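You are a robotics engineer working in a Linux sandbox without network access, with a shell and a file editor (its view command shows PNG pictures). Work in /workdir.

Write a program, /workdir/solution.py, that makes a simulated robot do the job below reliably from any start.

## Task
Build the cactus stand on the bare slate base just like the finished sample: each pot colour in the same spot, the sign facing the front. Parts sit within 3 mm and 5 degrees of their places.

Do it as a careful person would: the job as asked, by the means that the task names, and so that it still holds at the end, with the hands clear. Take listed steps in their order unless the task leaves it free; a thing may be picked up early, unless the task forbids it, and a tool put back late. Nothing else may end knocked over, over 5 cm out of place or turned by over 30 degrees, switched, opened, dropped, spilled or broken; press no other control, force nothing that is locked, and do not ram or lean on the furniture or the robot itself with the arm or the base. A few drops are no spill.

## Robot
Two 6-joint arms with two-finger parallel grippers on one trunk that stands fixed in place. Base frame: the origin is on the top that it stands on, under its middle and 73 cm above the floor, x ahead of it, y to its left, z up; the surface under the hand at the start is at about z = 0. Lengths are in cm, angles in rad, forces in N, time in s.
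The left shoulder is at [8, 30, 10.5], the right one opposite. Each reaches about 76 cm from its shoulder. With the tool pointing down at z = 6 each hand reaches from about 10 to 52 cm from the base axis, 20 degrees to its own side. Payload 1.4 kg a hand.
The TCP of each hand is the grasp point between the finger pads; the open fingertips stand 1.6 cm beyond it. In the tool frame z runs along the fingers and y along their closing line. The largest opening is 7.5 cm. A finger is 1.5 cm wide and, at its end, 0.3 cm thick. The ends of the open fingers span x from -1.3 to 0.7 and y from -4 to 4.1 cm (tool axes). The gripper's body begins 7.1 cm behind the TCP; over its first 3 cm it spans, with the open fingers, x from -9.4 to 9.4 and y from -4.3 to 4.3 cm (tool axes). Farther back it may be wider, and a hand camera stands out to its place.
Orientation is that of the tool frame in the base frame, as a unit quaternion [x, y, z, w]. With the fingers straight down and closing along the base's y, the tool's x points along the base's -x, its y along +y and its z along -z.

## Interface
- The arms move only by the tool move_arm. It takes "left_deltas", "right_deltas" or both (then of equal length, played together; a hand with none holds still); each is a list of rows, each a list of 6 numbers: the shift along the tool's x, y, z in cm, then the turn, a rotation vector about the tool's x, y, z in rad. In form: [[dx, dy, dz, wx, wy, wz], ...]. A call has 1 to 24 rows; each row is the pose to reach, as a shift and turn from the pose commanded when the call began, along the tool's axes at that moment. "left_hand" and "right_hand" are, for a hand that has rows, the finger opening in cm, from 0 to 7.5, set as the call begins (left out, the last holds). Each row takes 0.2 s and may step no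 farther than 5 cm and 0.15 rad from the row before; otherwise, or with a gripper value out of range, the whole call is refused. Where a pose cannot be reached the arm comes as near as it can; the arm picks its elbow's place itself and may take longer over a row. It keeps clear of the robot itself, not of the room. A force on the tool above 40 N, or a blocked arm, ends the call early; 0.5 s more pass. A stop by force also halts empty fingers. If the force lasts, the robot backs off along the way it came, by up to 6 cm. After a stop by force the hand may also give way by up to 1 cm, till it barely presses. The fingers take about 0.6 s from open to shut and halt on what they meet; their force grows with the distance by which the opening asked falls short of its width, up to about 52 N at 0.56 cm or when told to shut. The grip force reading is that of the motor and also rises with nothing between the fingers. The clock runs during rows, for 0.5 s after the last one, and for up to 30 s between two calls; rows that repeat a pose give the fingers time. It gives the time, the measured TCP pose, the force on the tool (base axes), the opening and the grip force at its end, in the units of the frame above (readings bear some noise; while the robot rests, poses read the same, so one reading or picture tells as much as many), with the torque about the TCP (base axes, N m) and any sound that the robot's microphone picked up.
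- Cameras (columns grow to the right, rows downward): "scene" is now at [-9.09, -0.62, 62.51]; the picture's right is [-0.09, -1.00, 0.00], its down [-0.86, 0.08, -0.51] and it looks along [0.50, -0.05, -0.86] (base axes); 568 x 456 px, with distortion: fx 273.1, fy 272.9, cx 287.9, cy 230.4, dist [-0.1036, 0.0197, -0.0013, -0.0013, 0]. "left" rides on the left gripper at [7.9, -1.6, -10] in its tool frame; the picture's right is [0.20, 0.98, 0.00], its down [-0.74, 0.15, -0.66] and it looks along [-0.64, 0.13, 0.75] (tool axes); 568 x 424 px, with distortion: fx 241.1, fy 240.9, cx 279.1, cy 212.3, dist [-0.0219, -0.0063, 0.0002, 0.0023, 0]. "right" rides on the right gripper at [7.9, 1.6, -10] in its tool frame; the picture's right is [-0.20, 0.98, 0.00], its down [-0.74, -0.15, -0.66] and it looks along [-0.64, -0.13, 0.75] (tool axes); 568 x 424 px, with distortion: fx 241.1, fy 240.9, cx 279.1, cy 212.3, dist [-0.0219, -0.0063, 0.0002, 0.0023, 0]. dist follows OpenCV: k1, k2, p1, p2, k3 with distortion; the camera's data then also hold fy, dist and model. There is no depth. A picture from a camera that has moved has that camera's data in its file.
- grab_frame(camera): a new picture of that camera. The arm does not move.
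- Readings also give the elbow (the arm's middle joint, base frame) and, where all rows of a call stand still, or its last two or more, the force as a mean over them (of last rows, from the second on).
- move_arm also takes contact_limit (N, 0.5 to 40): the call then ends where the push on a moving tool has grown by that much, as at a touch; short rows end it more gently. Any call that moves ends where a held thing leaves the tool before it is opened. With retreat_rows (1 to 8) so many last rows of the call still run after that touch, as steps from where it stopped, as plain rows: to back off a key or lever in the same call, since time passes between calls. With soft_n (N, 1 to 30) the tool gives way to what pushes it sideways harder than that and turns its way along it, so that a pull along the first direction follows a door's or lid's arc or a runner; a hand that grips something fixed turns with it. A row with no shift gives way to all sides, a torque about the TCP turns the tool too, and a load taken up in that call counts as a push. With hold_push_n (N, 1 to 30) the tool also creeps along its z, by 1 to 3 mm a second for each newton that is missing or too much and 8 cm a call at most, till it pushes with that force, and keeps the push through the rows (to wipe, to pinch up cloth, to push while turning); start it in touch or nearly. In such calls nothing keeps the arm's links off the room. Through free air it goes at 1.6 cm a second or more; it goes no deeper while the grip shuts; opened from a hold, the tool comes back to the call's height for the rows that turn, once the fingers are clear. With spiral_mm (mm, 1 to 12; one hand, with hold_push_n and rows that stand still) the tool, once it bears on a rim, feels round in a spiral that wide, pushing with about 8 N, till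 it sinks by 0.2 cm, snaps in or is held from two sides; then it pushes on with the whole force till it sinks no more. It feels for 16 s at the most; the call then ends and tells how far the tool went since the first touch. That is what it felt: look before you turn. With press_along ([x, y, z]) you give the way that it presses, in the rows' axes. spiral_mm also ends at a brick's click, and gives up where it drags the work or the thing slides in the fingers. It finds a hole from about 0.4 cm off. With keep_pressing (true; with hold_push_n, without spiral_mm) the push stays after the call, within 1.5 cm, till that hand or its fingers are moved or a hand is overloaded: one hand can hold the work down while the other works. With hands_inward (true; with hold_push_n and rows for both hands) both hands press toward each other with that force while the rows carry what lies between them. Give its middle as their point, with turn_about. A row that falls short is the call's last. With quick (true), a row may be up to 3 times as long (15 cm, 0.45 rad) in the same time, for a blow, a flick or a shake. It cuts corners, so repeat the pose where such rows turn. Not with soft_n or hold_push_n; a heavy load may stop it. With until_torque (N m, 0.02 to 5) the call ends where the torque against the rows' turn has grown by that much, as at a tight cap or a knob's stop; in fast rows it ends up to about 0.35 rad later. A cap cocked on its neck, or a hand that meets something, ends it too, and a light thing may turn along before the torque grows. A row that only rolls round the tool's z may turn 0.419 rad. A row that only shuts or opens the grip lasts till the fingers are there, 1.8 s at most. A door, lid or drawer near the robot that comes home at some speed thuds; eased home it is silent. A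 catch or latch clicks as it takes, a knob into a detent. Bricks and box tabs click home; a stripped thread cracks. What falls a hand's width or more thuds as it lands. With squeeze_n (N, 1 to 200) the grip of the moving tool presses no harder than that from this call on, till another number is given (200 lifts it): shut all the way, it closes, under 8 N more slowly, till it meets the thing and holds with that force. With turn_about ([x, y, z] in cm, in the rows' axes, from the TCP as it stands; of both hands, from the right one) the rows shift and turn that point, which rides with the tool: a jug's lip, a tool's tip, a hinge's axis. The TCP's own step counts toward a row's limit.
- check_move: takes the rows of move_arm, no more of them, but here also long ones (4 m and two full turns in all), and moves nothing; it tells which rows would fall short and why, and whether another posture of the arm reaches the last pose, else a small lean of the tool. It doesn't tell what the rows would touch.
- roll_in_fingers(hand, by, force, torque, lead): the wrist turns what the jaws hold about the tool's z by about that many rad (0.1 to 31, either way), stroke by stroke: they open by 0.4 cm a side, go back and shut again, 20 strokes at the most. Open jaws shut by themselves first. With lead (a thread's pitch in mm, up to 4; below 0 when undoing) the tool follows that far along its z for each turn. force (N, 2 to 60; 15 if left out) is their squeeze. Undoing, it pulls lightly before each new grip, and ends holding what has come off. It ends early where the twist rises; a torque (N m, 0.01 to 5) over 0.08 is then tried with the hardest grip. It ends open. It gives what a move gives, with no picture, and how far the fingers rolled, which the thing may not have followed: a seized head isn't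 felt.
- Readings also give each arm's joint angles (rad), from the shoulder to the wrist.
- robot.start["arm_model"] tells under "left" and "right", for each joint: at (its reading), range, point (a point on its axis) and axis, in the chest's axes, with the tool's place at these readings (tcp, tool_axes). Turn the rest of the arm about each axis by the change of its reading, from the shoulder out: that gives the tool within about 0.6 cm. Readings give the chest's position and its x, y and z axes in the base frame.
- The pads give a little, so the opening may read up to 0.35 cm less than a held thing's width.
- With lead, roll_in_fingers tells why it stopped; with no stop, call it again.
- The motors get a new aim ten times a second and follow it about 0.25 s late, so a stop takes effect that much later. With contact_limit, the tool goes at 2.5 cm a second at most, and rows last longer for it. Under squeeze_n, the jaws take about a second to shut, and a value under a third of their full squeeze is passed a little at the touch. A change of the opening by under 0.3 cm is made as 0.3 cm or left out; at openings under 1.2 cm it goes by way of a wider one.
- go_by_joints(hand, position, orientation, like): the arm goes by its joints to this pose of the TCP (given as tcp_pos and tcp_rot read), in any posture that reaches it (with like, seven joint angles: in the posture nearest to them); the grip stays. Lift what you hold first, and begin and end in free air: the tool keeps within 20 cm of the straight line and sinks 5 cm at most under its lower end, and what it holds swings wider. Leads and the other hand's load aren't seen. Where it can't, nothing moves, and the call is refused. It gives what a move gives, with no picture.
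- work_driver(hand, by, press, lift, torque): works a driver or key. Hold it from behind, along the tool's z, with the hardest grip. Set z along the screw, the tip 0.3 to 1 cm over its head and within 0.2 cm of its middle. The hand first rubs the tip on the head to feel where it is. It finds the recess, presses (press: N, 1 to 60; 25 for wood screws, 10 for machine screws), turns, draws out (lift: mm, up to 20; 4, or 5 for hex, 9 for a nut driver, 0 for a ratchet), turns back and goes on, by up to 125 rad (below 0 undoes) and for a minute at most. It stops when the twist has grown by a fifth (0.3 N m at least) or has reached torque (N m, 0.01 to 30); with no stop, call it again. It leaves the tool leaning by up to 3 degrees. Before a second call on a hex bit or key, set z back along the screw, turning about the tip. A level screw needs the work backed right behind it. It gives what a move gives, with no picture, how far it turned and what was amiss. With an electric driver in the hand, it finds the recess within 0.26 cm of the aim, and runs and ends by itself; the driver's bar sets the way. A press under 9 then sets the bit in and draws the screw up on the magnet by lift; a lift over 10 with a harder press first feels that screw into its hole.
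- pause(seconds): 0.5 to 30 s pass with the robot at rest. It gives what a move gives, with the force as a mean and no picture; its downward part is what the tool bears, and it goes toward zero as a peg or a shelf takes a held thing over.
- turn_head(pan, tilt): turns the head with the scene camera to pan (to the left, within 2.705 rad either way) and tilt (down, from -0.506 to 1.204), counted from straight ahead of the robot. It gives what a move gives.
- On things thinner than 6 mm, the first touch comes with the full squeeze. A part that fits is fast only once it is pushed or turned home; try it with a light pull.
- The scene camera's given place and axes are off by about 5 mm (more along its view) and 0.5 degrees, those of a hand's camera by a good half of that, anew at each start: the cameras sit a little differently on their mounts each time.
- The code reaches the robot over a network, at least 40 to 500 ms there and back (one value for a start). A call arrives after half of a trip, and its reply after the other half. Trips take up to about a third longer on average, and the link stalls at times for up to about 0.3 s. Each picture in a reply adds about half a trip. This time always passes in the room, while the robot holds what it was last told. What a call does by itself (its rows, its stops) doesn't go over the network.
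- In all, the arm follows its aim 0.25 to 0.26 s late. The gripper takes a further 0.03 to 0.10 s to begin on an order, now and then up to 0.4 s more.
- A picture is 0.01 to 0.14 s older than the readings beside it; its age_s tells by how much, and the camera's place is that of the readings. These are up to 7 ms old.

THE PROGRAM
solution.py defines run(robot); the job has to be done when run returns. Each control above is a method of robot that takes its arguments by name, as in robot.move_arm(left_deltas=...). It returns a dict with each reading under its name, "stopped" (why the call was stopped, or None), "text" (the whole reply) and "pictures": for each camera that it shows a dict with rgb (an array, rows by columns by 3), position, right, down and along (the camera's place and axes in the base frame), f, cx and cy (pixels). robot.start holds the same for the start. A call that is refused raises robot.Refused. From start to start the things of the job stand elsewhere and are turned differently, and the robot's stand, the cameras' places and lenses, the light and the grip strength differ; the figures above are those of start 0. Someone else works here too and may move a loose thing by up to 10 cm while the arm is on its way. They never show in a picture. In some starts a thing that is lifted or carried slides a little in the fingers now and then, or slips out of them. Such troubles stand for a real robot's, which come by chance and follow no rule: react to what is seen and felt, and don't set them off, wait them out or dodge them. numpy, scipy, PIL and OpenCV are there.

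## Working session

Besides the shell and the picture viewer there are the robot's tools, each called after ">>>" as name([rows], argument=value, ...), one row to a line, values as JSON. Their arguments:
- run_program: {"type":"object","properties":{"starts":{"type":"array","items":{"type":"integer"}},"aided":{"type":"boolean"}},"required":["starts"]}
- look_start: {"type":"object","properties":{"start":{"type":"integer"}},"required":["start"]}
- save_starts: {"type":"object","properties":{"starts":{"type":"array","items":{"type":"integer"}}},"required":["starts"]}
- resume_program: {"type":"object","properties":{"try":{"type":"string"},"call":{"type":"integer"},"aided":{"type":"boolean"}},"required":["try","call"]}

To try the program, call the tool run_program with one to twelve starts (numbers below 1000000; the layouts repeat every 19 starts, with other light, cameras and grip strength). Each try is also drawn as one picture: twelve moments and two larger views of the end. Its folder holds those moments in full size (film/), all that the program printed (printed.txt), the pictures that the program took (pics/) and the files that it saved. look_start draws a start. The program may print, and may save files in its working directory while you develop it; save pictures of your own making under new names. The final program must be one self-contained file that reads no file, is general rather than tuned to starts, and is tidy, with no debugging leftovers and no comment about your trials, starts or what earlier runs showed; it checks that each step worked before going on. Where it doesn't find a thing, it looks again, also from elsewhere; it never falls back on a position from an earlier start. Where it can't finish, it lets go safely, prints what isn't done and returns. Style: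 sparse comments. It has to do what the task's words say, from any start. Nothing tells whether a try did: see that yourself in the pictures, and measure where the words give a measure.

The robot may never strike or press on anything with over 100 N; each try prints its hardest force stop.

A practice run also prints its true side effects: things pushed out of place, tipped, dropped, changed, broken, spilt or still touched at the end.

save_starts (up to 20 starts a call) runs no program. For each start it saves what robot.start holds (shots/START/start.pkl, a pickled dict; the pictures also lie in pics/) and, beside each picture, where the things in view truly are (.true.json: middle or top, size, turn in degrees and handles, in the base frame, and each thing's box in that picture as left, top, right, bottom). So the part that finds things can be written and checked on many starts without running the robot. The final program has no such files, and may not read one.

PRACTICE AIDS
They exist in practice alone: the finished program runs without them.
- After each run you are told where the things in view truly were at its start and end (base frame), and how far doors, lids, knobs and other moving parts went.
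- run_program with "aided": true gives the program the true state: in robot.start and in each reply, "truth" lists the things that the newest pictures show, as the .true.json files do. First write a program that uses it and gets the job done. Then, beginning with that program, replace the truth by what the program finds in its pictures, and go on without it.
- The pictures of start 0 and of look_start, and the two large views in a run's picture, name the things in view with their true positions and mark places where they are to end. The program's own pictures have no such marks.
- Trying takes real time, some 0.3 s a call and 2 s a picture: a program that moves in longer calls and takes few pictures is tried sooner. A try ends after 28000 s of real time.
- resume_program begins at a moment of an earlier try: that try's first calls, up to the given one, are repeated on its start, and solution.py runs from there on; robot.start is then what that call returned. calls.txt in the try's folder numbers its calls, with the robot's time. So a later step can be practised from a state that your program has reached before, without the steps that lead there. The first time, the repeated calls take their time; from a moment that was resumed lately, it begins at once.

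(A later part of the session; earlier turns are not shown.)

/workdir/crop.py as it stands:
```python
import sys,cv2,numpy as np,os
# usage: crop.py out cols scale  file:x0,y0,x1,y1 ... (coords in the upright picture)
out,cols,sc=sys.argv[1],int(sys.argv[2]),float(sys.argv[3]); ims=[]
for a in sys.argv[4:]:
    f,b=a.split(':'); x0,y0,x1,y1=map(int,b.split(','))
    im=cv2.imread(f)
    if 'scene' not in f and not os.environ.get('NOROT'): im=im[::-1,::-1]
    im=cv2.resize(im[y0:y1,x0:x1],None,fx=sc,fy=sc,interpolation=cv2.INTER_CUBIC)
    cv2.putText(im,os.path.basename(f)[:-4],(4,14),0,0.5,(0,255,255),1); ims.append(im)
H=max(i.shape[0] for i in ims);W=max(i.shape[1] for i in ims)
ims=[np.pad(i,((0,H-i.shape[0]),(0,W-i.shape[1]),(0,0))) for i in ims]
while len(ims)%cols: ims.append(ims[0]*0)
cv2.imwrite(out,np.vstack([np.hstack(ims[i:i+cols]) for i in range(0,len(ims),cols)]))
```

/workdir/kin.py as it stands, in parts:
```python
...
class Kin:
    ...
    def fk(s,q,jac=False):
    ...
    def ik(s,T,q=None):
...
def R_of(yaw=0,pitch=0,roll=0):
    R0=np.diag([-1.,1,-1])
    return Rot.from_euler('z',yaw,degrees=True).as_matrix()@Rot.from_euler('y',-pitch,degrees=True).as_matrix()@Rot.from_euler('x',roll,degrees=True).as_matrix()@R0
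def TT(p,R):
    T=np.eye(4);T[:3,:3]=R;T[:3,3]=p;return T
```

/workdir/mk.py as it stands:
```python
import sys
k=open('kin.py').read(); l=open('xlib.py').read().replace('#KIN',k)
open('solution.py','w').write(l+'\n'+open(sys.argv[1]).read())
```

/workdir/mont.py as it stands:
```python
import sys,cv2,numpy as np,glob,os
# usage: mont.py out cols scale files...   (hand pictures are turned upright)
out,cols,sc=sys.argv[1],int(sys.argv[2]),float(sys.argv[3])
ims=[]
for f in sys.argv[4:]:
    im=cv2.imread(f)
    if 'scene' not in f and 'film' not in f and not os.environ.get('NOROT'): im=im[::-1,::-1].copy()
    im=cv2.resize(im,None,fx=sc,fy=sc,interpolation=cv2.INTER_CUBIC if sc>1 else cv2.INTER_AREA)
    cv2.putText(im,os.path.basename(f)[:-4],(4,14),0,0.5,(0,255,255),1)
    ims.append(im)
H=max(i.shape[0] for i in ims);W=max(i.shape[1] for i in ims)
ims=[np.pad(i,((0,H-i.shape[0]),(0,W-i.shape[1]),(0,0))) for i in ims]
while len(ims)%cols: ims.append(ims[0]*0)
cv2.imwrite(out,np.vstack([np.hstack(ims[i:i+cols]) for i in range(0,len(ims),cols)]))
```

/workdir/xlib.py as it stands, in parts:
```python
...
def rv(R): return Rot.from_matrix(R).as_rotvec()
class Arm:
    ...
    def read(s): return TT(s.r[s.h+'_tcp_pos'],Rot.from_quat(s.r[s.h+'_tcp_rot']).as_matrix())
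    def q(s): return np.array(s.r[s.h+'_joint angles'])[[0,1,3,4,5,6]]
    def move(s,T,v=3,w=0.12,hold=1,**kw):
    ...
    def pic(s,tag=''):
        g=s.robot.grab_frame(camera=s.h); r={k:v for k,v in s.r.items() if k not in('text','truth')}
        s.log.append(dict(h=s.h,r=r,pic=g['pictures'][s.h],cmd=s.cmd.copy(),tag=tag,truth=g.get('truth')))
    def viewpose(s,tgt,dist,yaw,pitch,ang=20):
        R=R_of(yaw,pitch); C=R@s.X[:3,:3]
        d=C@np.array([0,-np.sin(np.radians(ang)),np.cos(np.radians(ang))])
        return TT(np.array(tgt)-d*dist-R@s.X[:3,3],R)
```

View /workdir/tmp/a.png

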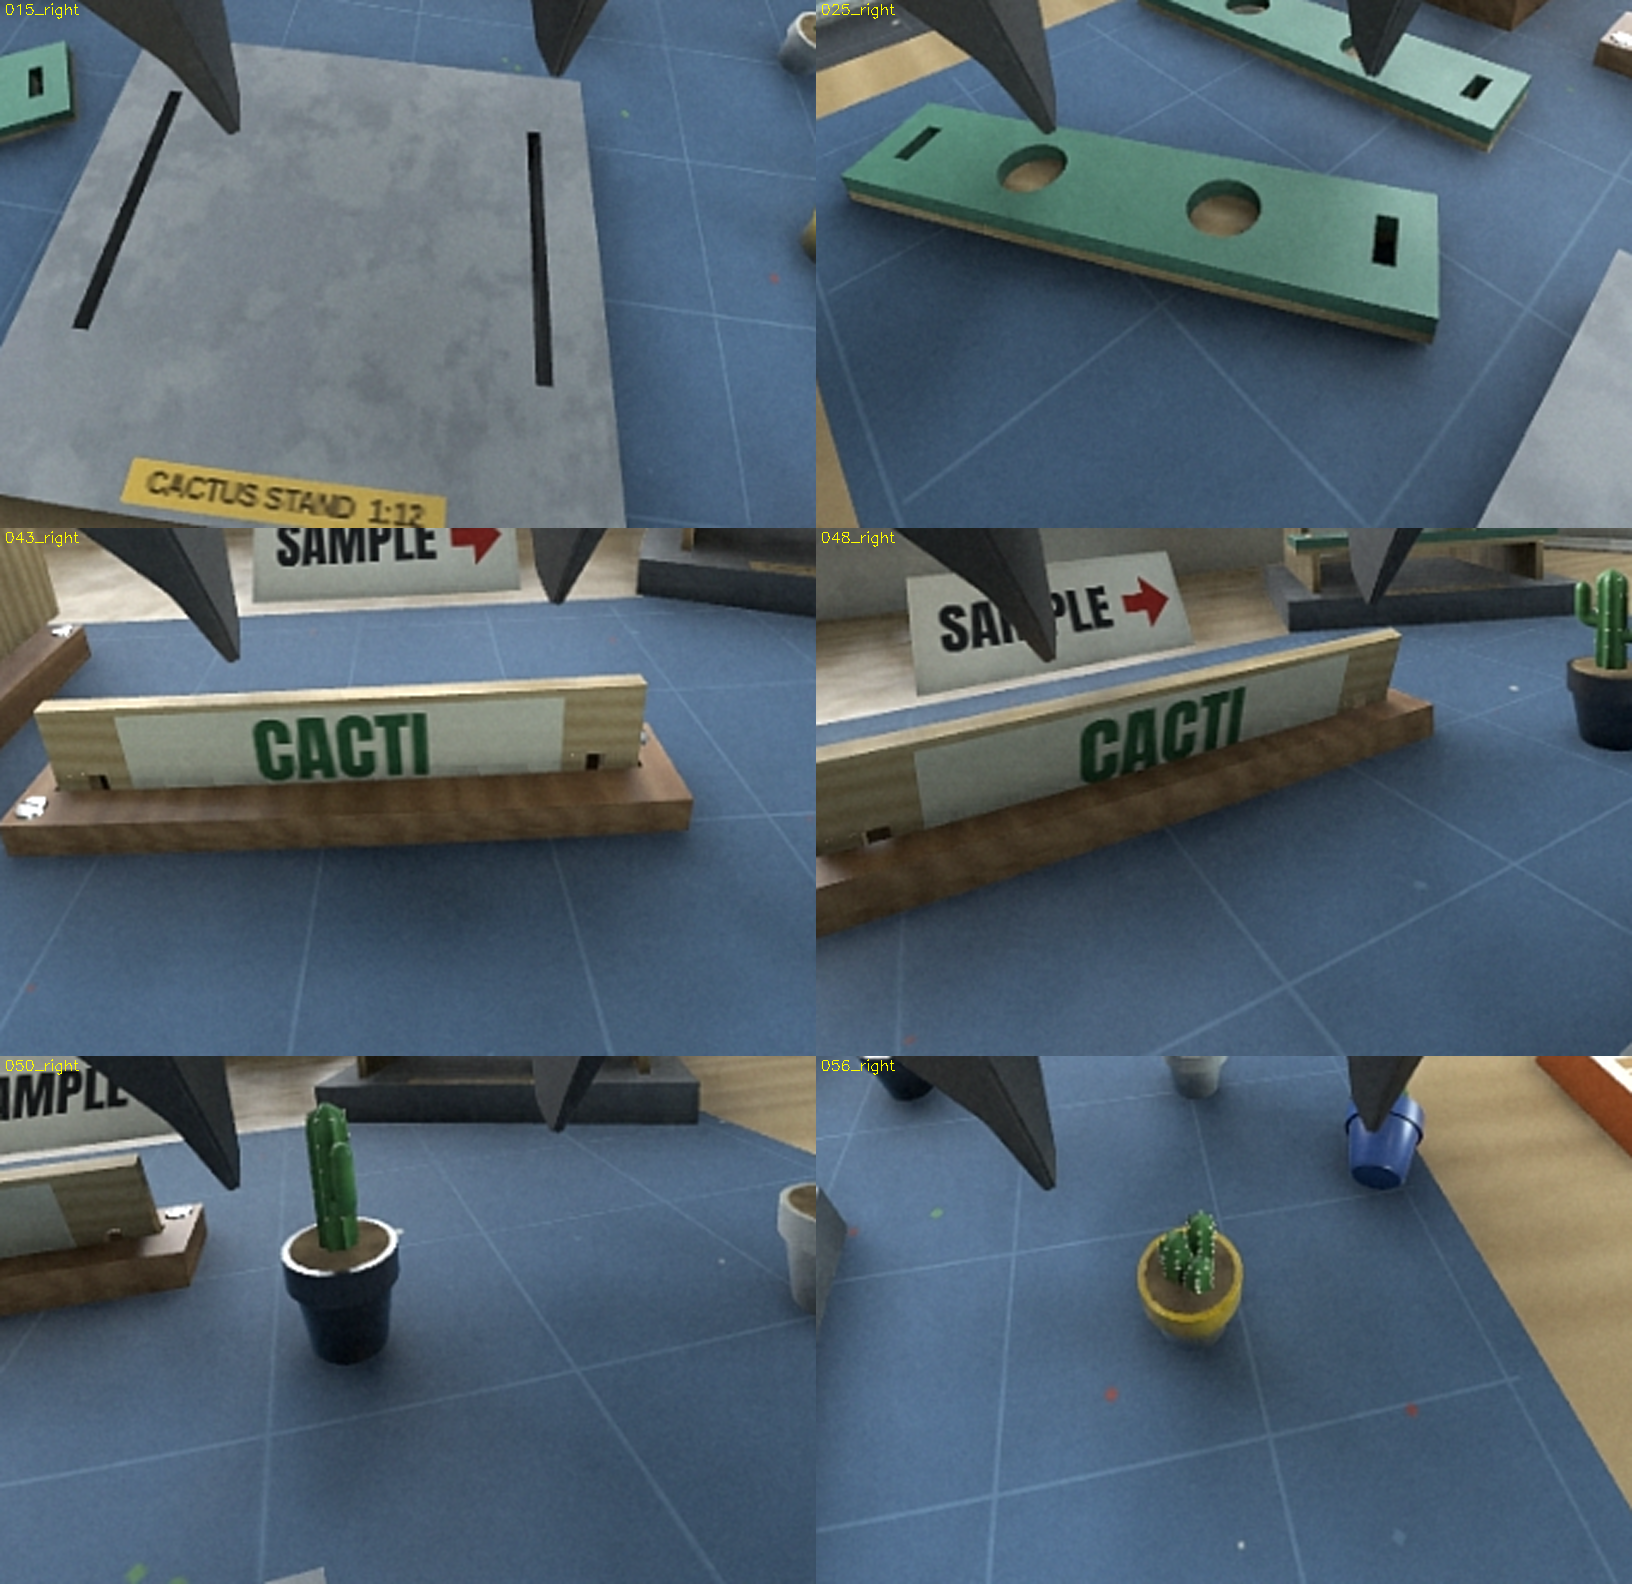

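```bash
cd /workdir
cat > ov.py <<'EOF'
import pickle,cv2,numpy as np
from kin import *
def camT(p): return TT(p['position'],Rot.from_matrix(np.array([p['right'],p['down'],p['along']]).T).as_matrix())
def KD(p): return np.array([[p['f'],0,p['cx']],[0,p['fy'],p['cy']],[0,0,1]]),np.array(p['dist'],float)
def proj(p,T,P):
    I=np.linalg.inv(T); Q=np.asarray(P,float)@I[:3,:3].T+I[:3,3]; K,D=KD(p)
    return cv2.projectPoints(Q,np.zeros(3),np.zeros(3),K,D)[0][:,0]
def rectify(p,T,O,ex,ey,w,h,s):
    u,v=np.meshgrid((np.arange(int(w*s))+.5)/s-w/2,(np.arange(int(h*s))+.5)/s-h/2)
    P=np.array(O)+u[...,None]*np.array(ex)+v[...,None]*np.array(ey)
    m=proj(p,T,P.reshape(-1,3)).reshape(u.shape+(2,)).astype(np.float32)
    return cv2.remap(p['rgb'],m[...,0],m[...,1],cv2.INTER_CUBIC)
EOF
python3 -c "
from ov import *
log=pickle.load(open('runs/004_start0/log.pkl','rb'))
ims=[]
for e in log[3:7]:
    p=e['pic'];T=camT(p)
    im=rectify(p,T,[25.5,-10.6,1.6],[0,-1,0],[-1,0,0],24,20,25)
    c,s=np.cos(np.radians(2)),np.sin(np.radians(2))
    P=np.array([[a*6.3*c-b*7.5*s,a*6.3*s+b*7.5*c] for a,b in[(1,1),(1,-1),(-1,-1),(-1,1)]])
    cv2.polylines(im,[np.int32(np.c_[12-P[:,1],10-P[:,0]]*25)],True,(255,0,0))
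    ims.append(im)
cv2.imwrite('tmp/a.png',np.vstack([np.hstack(ims[:2]),np.hstack(ims[2:])])[...,::-1])
print(log[3]['truth'][:1], [k for k in log[3]['r']])
"
```

```text
[{'name': 'bare slate base', 'centre': [25.5, -10.6, 0.8], 'size': [15.0, 12.6, 1.6], 'yaw': -88.0, 'tilt': 0, 'foot_top_z': [0.0, 1.6]}] ['stopped', 't', 'left_tcp_pos', 'left_tcp_rot', 'left_contact_force', 'left_wrist_torque', 'left_gripper_width', 'left_gripper_force', 'left_joint angles', 'left_elbow', 'right_tcp_pos', 'right_tcp_rot', 'right_contact_force', 'right_wrist_torque', 'right_gripper_width', 'right_gripper_force', 'right_joint angles', 'right_elbow', "right joints allow a turn about the tool's z of", 'chest position', 'chest axes', 'head pan, tilt', 'pictures']
```

View /workdir/tmp/a.png

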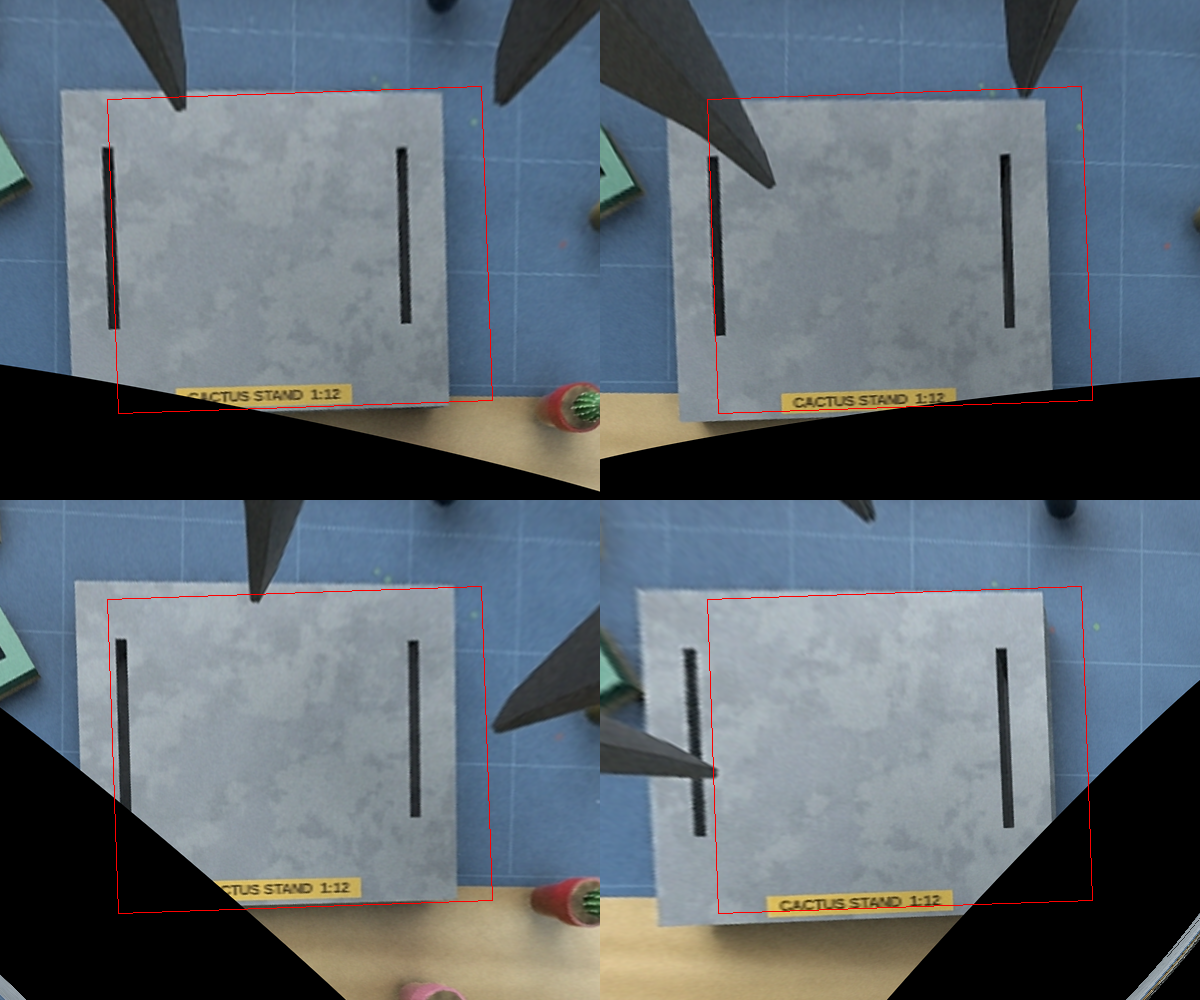

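```bash
cd /workdir; cat > e2.py <<'EOF'
def run(robot):
    log=[]; A=Arm(robot,'right',log); L=Arm(robot,'left',log); rec=[]
    np.set_printoptions(precision=3,suppress=True,linewidth=200)
    T=TT([30,-10,9],R_of(0,10))
    A.r=robot.go_by_joints(hand='right',position=T[:3,3].tolist(),orientation=Rot.from_matrix(T[:3,:3]).as_quat().tolist()); A.cmd=T
    A.move(T)
    q0,_=A.kin.ik(T,A.q())
    def step(q,tag,**kw):
        A.move(A.kin.fk(q),hold=0,**kw); rec.append((tag,q.copy(),A.q(),A.read(),A.r['right_contact_force'],A.r['t']))
    for amp in (0.004,):
        d=0
        for k in [1]*10+[-1]*20+[1]*14+[-1]*4:
            d+=k*amp; step(q0+d*np.array([1,1,1,2,2,2]),'ramp')
    for i in range(3):
        A.r=robot.pause(seconds=3); rec.append(('pause',q0,A.q(),A.read(),A.r['right_contact_force'],A.r['t']))
    rng=np.random.default_rng(0)
    for i in range(8):
        step(q0+rng.normal(size=6)*0.04,'away'); step(q0,'back')
    for i in range(8):
        step(q0+rng.normal(size=6)*0.04,'away')
        I=np.linalg.inv(A.cmd); P=[A.kin.fk(q0+np.array([1,1,1,2,2,2])*a) for a in [0,.02,-.017,.014,-.012,.010,-.008,.006,-.004,.002,0]]
        A.r=robot.move_arm(right_deltas=[np.r_[(I@p)[:3,3],rv((I@p)[:3,:3])].tolist() for p in P]); A.cmd=P[-1]
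        rec.append(('dither',q0,A.q(),A.read(),A.r['right_contact_force'],A.r['t']))
    for r in rec: print(r[0],(r[1]-q0)*1000,(r[2]-q0)*1000,r[4],r[5])
    A.move(TT([25,-20,12],R_of(0,-10)))
    L.move(TT([22,18,12],R_of(0,-10)))
    for w in (7.5,5,3,2,1,0.4,0):
        A.move(A.cmd,hold=3,right_hand=w); A.pic('w%g'%w); L.move(L.cmd,hold=3,left_hand=w); L.pic('w%g'%w); print(w,A.r['right_gripper_width'],L.r['left_gripper_width'],A.r['right_gripper_force'])
    L.move(TT([25,6,13],R_of(0,0)),left_hand=3)
    for yaw,pit,ang in [(90,40,20)]:
        T=A.viewpose([25,6,16],24,yaw,pit,ang); print(A.kin.ik(T)[1]); A.move(T,right_hand=7.5)
        for ly in (0,-45,-90):
            L.move(TT([25,6,13],R_of(ly,0))); A.r=L.r; A.pic('other')
    pickle.dump((log,rec),open('log.pkl','wb'))
EOF
python3 mk.py e2.py
```

```text
(no output)
```

>>> run_program(starts=[0])

```text
start 0: the program crashed; ended at 68 s after 71 calls; force stops 0; side effects: none; picture: runs/005_start0/film.png
truly, at the start (base frame, cm): bare slate base middle [25.5, -10.6, 0.8], turned -88.0 degrees; stepped side panel middle [44.8, 9.5, 7.2], turned -90.0 degrees; stepped side panel middle [44.8, 4.5, 7.2], turned -90.0 degrees; plant shelf board middle [8.3, -7.2, 0.4], turned 98.0 degrees; plant shelf board middle [26.4, 5.5, 0.4], turned -59.0 degrees; plant shelf board middle [34.9, 7.5, 0.4], turned -84.0 degrees; red-potted cactus middle [19.4, -23.7, 1.5], turned -116.0 degrees; pink-potted cactus middle [15.0, -17.7, 2.3], turned -87.0 degrees; yellow-potted cactus middle [28.0, -26.0, 1.7], turned -133.0 degrees; blue-potted cactus middle [30.2, -30.9, 1.5], turned -61.0 degrees; black-potted cactus middle [37.3, -18.5, 2.3], turned -165.0 degrees; white-potted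 cactus middle [35.6, -27.3, 2.0], turned -75.0 degrees; little shop sign middle [41.5, -7.5, 1.7], turned -90.0 degrees; white eaves frame middle [42.3, 25.5, 0.4], turned -90.0 degrees; gold finial middle [41.6, 35.5, 1.3], turned 90.0 degrees; glazed roof middle [27.3, 26.0, 3.2], turned -90.0 degrees
truly, at the end (base frame, cm): bare slate base middle [25.5, -10.6, 0.8], turned -88.0 degrees; stepped side panel middle [44.8, 9.5, 7.2], turned -90.0 degrees; stepped side panel middle [44.8, 4.5, 7.2], turned -90.0 degrees; plant shelf board middle [8.3, -7.2, 0.4], turned 98.0 degrees; plant shelf board middle [26.4, 5.5, 0.4], turned -59.0 degrees; plant shelf board middle [34.9, 7.5, 0.4], turned -84.0 degrees; red-potted cactus middle [19.4, -23.7, 1.5], turned -116.0 degrees; pink-potted cactus middle [15.0, -17.7, 2.3], turned -87.0 degrees; yellow-potted cactus middle [28.0, -26.0, 1.7], turned -133.0 degrees; blue-potted cactus middle [30.2, -30.9, 1.5], turned -61.0 degrees; black-potted cactus middle [37.3, -18.5, 2.3], turned -165.0 degrees; white-potted cactus middle [35.6, -27.3, 2.0], turned -75.0 degrees; little shop sign middle [41.5, -7.5, 1.7], turned -90.0 degrees; white eaves frame middle [42.3, 25.5, 0.4], turned -90.0 degrees; gold finial middle [41.6, 35.5, 1.3], turned 90.0 degrees; glazed roof middle [27.3, 26.0, 3.2], turned -90.0 degrees
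Traceback (most recent call last):
  File "solution.py", line 85, in run
    A.r=robot.move_arm(right_deltas=[np.r_[(I@p)[:3,3],rv((I@p)[:3,:3])].tolist() for p in P]); A.cmd=P[-1]
        ~~~~~~~~~~~~~~^^^^^^^^^^^^^^^^^^^^^^^^^^^^^^^^^^^^^^^^^^^^^^^^^^^^^^^^^^^^^^^^^^^^^^^^
Refused: row 3 steps farther than a row can; nothing moved
```

```bash
cd /workdir; sed -i 's/np.array(\[1,1,1,2,2,2\])\*a) for/np.array([1,1,-1,1.5,1.5,1.5])*a) for/; /for r in rec: print/d' e2.py; python3 mk.py e2.py
```

```text
(no output)
```

>>> run_program(starts=[0], aided=true)

```text
start 0: the program crashed; ended at 89 s after 83 calls; force stops 0; side effects: none; picture: runs/006_start0/film.png
truly, at the start (base frame, cm): bare slate base middle [25.5, -10.6, 0.8], turned -88.0 degrees; stepped side panel middle [44.8, 9.5, 7.2], turned -90.0 degrees; stepped side panel middle [44.8, 4.5, 7.2], turned -90.0 degrees; plant shelf board middle [8.3, -7.2, 0.4], turned 98.0 degrees; plant shelf board middle [26.4, 5.5, 0.4], turned -59.0 degrees; plant shelf board middle [34.9, 7.5, 0.4], turned -84.0 degrees; red-potted cactus middle [19.4, -23.7, 1.5], turned -116.0 degrees; pink-potted cactus middle [15.0, -17.7, 2.3], turned -87.0 degrees; yellow-potted cactus middle [28.0, -26.0, 1.7], turned -133.0 degrees; blue-potted cactus middle [30.2, -30.9, 1.5], turned -61.0 degrees; black-potted cactus middle [37.3, -18.5, 2.3], turned -165.0 degrees; white-potted cactus middle [35.6, -27.3, 2.0], turned -75.0 degrees; little shop sign middle [41.5, -7.5, 1.7], turned -90.0 degrees; white eaves frame middle [42.3, 25.5, 0.4], turned -90.0 degrees; gold finial middle [41.6, 35.5, 1.3], turned 90.0 degrees; glazed roof middle [27.3, 26.0, 3.2], turned -90.0 degrees
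truly, at the end (base frame, cm): bare slate base middle [25.5, -10.6, 0.8], turned -88.0 degrees; stepped side panel middle [44.8, 9.5, 7.2], turned -90.0 degrees; stepped side panel middle [44.8, 4.5, 7.2], turned -90.0 degrees; plant shelf board middle [8.3, -7.2, 0.4], turned 98.0 degrees; plant shelf board middle [26.4, 5.5, 0.4], turned -59.0 degrees; plant shelf board middle [34.9, 7.5, 0.4], turned -84.0 degrees; red-potted cactus middle [19.4, -23.7, 1.5], turned -116.0 degrees; pink-potted cactus middle [15.0, -17.7, 2.3], turned -87.0 degrees; yellow-potted cactus middle [28.0, -26.0, 1.7], turned -133.0 degrees; blue-potted cactus middle [30.2, -30.9, 1.5], turned -61.0 degrees; black-potted cactus middle [37.3, -18.5, 2.3], turned -165.0 degrees; white-potted cactus middle [35.6, -27.3, 2.0], turned -75.0 degrees; little shop sign middle [41.5, -7.5, 1.7], turned -90.0 degrees; white eaves frame middle [42.3, 25.5, 0.4], turned -90.0 degrees; gold finial middle [41.6, 35.5, 1.3], turned 90.0 degrees; glazed roof middle [27.3, 26.0, 3.2], turned -90.0 degrees
Traceback (most recent call last):
  File "solution.py", line 85, in run
    A.r=robot.move_arm(right_deltas=[np.r_[(I@p)[:3,3],rv((I@p)[:3,:3])].tolist() for p in P]); A.cmd=P[-1]
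        ~~~~~~~~~~~~~~^^^^^^^^^^^^^^^^^^^^^^^^^^^^^^^^^^^^^^^^^^^^^^^^^^^^^^^^^^^^^^^^^^^^^^^^
Refused: row 1 steps farther than a row can; nothing moved
```

```bash
cd /workdir; sed -i 's/rng.normal(size=6)\*0.04/rng.choice([-1,1],size=6)*0.025/g' e2.py; python3 mk.py e2.py
```

```text
(no output)
```

>>> run_program(starts=[0], aided=true)

```text
start 0: the program ran to its end; ended at 132 s after 123 calls; force stops 0; side effects: none; picture: runs/007_start0/film.png
truly, at the start (base frame, cm): bare slate base middle [25.5, -10.6, 0.8], turned -88.0 degrees; stepped side panel middle [44.8, 9.5, 7.2], turned -90.0 degrees; stepped side panel middle [44.8, 4.5, 7.2], turned -90.0 degrees; plant shelf board middle [8.3, -7.2, 0.4], turned 98.0 degrees; plant shelf board middle [26.4, 5.5, 0.4], turned -59.0 degrees; plant shelf board middle [34.9, 7.5, 0.4], turned -84.0 degrees; red-potted cactus middle [19.4, -23.7, 1.5], turned -116.0 degrees; pink-potted cactus middle [15.0, -17.7, 2.3], turned -87.0 degrees; yellow-potted cactus middle [28.0, -26.0, 1.7], turned -133.0 degrees; blue-potted cactus middle [30.2, -30.9, 1.5], turned -61.0 degrees; black-potted cactus middle [37.3, -18.5, 2.3], turned -165.0 degrees; white-potted cactus middle [35.6, -27.3, 2.0], turned -75.0 degrees; little shop sign middle [41.5, -7.5, 1.7], turned -90.0 degrees; white eaves frame middle [42.3, 25.5, 0.4], turned -90.0 degrees; gold finial middle [41.6, 35.5, 1.3], turned 90.0 degrees; glazed roof middle [27.3, 26.0, 3.2], turned -90.0 degrees
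truly, at the end (base frame, cm): bare slate base middle [25.5, -10.6, 0.8], turned -88.0 degrees; stepped side panel middle [44.8, 9.5, 7.2], turned -90.0 degrees; stepped side panel middle [44.8, 4.5, 7.2], turned -90.0 degrees; plant shelf board middle [8.3, -7.2, 0.4], turned 98.0 degrees; plant shelf board middle [26.4, 5.5, 0.4], turned -59.0 degrees; plant shelf board middle [34.9, 7.5, 0.4], turned -84.0 degrees; red-potted cactus middle [19.4, -23.7, 1.5], turned -116.0 degrees; pink-potted cactus middle [15.0, -17.7, 2.3], turned -87.0 degrees; yellow-potted cactus middle [28.0, -26.0, 1.7], turned -133.0 degrees; blue-potted cactus middle [30.2, -30.9, 1.5], turned -61.0 degrees; black-potted cactus middle [37.3, -18.5, 2.3], turned -165.0 degrees; white-potted cactus middle [35.6, -27.3, 2.0], turned -75.0 degrees; little shop sign middle [41.5, -7.5, 1.7], turned -90.0 degrees; glazed roof middle [27.3, 26.0, 3.2], turned -90.0 degrees; white eaves frame middle [42.3, 25.5, 0.4], turned -90.0 degrees; gold finial middle [41.6, 35.5, 1.3], turned 90.0 degrees
7.5 7.5 7.5 0.0
5 5.0 5.0 0.1
3 3.0 3.0 0.1
2 2.0 2.0 0.0
1 1.0 1.0 0.0
0.4 0.4 0.4 0.1
0 0.0 0.0 39.5
0.3423096294448891
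```

```bash
cd /workdir; python3 -c "import matplotlib; print(matplotlib.__version__)"; python3 -c "
import pickle,numpy as np
np.set_printoptions(precision=1,suppress=True,linewidth=200)
log,rec=pickle.load(open('runs/007_start0/log.pkl','rb'))
q0=rec[-1][1]
for r in rec: print(r[0][:2],'%4.0f'%((r[1]-q0)[0]*1000),np.round((r[2]-q0)*1000).astype(int),r[4] if r[0]!='ramp' else '') if r[0]!='away' else None
"; P=runs/007_start0/pics; ls $P/*right.png | tr '\n' ' '
```

```text
ra    4 [ 2 18 -3 13 -4 -2] 
ra    8 [ 4 18 -3 13 -1  0] 
ra   12 [ 6 19 -1 15 11  9] 
ra   16 [ 9 19  4 23 20 23] 
ra   20 [15 19  9 29 31 35] 
ra   24 [16 19 11 41 34 37] 
ra   28 [22 19 18 44 41 45] 
ra   32 [27 19 22 51 53 56] 
ra   36 [29 21 23 62 62 65] 
ra   40 [30 26 27 69 66 66] 
ra   36 [32 26 27 70 69 68] 
ra   32 [32 26 27 69 69 68] 
ra   28 [29 26 27 65 66 66] 
ra   24 [27 26 27 56 55 58] 
ra   20 [27 26 25 53 50 54] 
ra   16 [27 26 25 46 46 47] 
ra   12 [22 24 25 36 36 37] 
ra    8 [16 24 25 25 29 28] 
ra    4 [ 9 24 23 16 17 17] 
ra    0 [ 9 19 16  9 11 12] 
ra   -4 [ 4 18 15  1  4  3] 
ra   -8 [ 1 12  8 -5 -4 -4] 
ra  -12 [ -3   5   8 -13 -13 -10] 
ra  -16 [ -8   4   4 -22 -20 -21] 
ra  -20 [-13   4  -3 -27 -29 -28] 
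ra  -24 [-13  -3  -4 -38 -32 -31] 
ra  -28 [-18  -5 -11 -43 -43 -40] 
ra  -32 [-24 -12 -13 -53 -51 -49] 
ra  -36 [-27 -16 -22 -57 -58 -58] 
ra  -40 [-31 -21 -22 -69 -67 -66] 
ra  -36 [-32 -21 -24 -69 -69 -68] 
ra  -32 [-29 -21 -24 -69 -67 -66] 
ra  -28 [-27 -21 -25 -67 -64 -66] 
ra  -24 [-25 -21 -24 -55 -60 -58] 
ra  -20 [-24 -21 -24 -48 -48 -47] 
ra  -16 [-18 -21 -24 -43 -39 -38] 
ra  -12 [-15 -21 -24 -36 -32 -31] 
ra   -8 [-13 -19 -20 -29 -29 -24] 
ra   -4 [ -8 -19 -17 -20 -18 -16] 
ra    0 [ -6 -17 -13 -13 -11  -9] 
ra    4 [  1 -14  -8  -3  -1   2] 
ra    8 [  2 -10  -3   4   6   9] 
ra   12 [ 4 -5  1 13 13 14] 
ra   16 [ 6  0  8 20 17 21] 
ra   12 [ 8  0 11 22 17 21] 
ra    8 [ 6 -2  9 22 17 19] 
ra    4 [ 6  0  9 20 15 19] 
ra    0 [ 4 -2  9 16 10 12] 
pa    0 [ 4 -2  9 15 10 10] [-2.5, -2.0, -1.8]
pa    0 [ 4 -2  8 15 10 10] [-1.3, -1.2, -1.0]
pa    0 [ 2 -2  8 15 10  9] [-1.7, -0.7, -0.6]
ba    0 [  9   7  11 -10  -9 -10] [0.1, -0.2, -1.6]
ba    0 [ -5  -7 -10  15   8  12] [0.1, -1.7, 0.1]
ba    0 [13  9 13 15 10 14] [-2.8, -2.0, -1.5]
ba    0 [ 13   9 -13  15  11  -2] [1.0, 2.4, 1.3]
ba    0 [ -5   9  11 -12  13  14] [2.0, 0.6, -1.8]
ba    0 [ 11 -12   1  13  -9  14] [-2.4, -0.3, 0.7]
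ba    0 [ -8 -12 -11  -8  -9 -10] [1.1, -0.6, 2.2]
ba    0 [ -8 -12 -11  11  10  10] [0.8, 0.2, 2.5]
di    0 [ 4 11 13 -3  1  9] [0.9, 0.9, -1.4]
di    0 [ 4 11 -6  4  4  7] [1.0, 1.0, 0.6]
di    0 [ 8 11  9  1  3  3] [-0.7, 0.7, -1.4]
di    0 [ 6 11  9  4  1  3] [0.7, 1.3, -1.8]
di    0 [ 1 -3  8  2  3  7] [-2.9, -1.4, -1.1]
di    0 [ 8 -3  3  4 -1  2] [-2.1, -1.0, -0.9]
di    0 [ 8 11  4 -1  6  0] [0.3, -0.3, -1.1]
di    0 [ 2 11 -4  2  4  7] [1.5, 1.2, -0.7]
runs/007_start0/pics/000_right.png runs/007_start0/pics/105_right.png runs/007_start0/pics/110_right.png runs/007_start0/pics/114_right.png runs/007_start0/pics/119_right.png runs/007_start0/pics/124_right.png runs/007_start0/pics/128_right.png runs/007_start0/pics/133_right.png runs/007_start0/pics/140_right.png runs/007_start0/pics/142_right.png runs/007_start0/pics/144_right.png Traceback (most recent call last):
  File "<string>", line 1, in <module>
    import matplotlib; print(matplotlib.__version__)
    ^^^^^^^^^^^^^^^^^
ModuleNotFoundError: No module named 'matplotlib'
```

```bash
cd /workdir; P=runs/007_start0/pics; python3 mont.py tmp/a.png 3 1.0 $P/105_right.png $P/114_right.png $P/128_right.png $P/140_right.png $P/142_right.png $P/144_right.png; python3 -c "
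import pickle,numpy as np
np.set_printoptions(precision=2,suppress=True,linewidth=200)
log,rec=pickle.load(open('runs/007_start0/log.pkl','rb'))
for r in rec[10:18]+rec[44:51]: print(r[0],r[3][:3,3])
"
```

```text
ramp [ 28.16 -11.49   7.68]
ramp [ 28.19 -11.46   7.68]
ramp [ 28.26 -11.42   7.71]
ramp [ 28.38 -11.21   7.68]
ramp [ 28.41 -11.13   7.7 ]
ramp [ 28.5  -10.98   7.7 ]
ramp [ 28.69 -10.82   7.69]
ramp [ 28.89 -10.73   7.73]
ramp [ 29.4  -10.47   8.75]
ramp [ 29.42 -10.47   8.76]
ramp [ 29.43 -10.47   8.76]
ramp [ 29.53 -10.39   8.79]
pause [ 29.54 -10.36   8.82]
pause [ 29.57 -10.35   8.84]
pause [ 29.59 -10.37   8.85]
```

View /workdir/tmp/a.png

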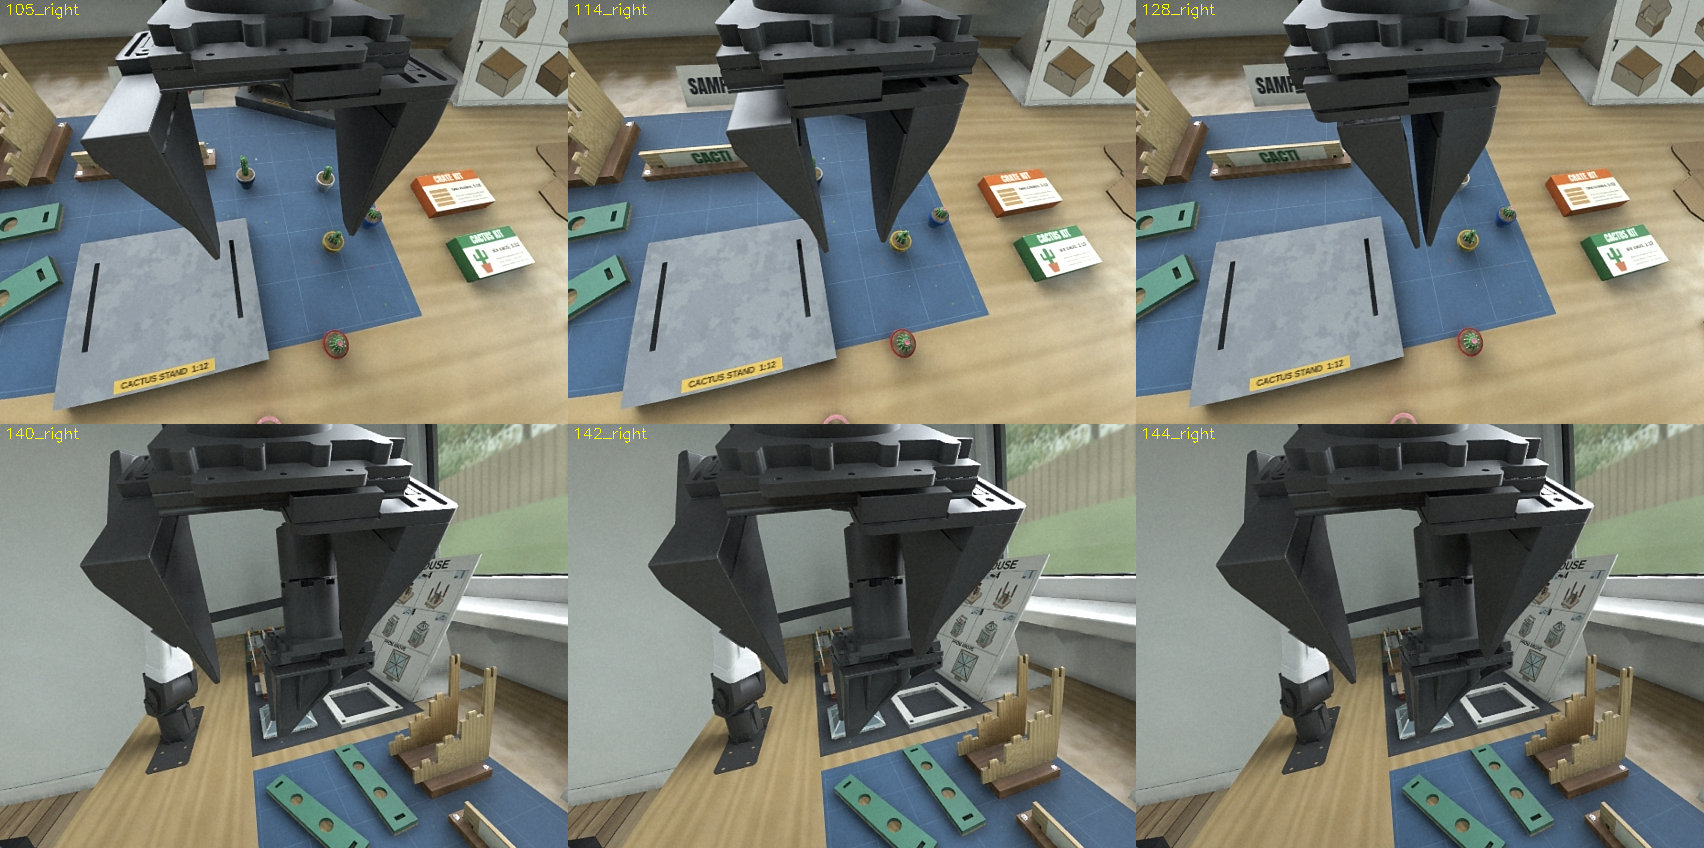

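```bash
cd /workdir; python3 -c "
import pickle,numpy as np
np.set_printoptions(precision=2,suppress=True,linewidth=200)
log,rec=pickle.load(open('runs/007_start0/log.pkl','rb'))
for e in log[-3:]: r=e['r']; print(r['left_tcp_pos'],r['left_tcp_rot'],r['right_tcp_pos'],r['stopped'],r['left_gripper_width'],r['t'])
"; P=runs/007_start0/pics; python3 crop.py tmp/a.png 2 4 $P/140_right.png:230,160,410,330 runs/004_start0/pics/036_right.png:0,0,180,170;  python3 crop.py tmp/b.png 2 3.2 $P/105_right.png:70,20,300,270 $P/105_right.png:240,20,470,270; python3 -c "
import cv2,numpy as np
a=cv2.imread('tmp/a.png');b=cv2.imread('tmp/b.png');b=b[:,:a.shape[1]]
m=np.vstack([a,b]); m=(255*(m/255.)**0.6).astype(np.uint8); cv2.imwrite('tmp/a.png',m)"
```

```text
[24.67, 6.4, 13.19] [0.002, 1.0, -0.004, -0.003] [24.77, -3.0, 24.76] None 3.0 129.8
[24.7, 6.4, 13.19] [0.003, 1.0, -0.003, -0.001] [24.77, -2.99, 24.77] None 3.0 130.8
[24.83, 6.3, 13.21] [0.003, 1.0, -0.003, -0.001] [24.77, -2.98, 24.78] None 3.0 131.7
```

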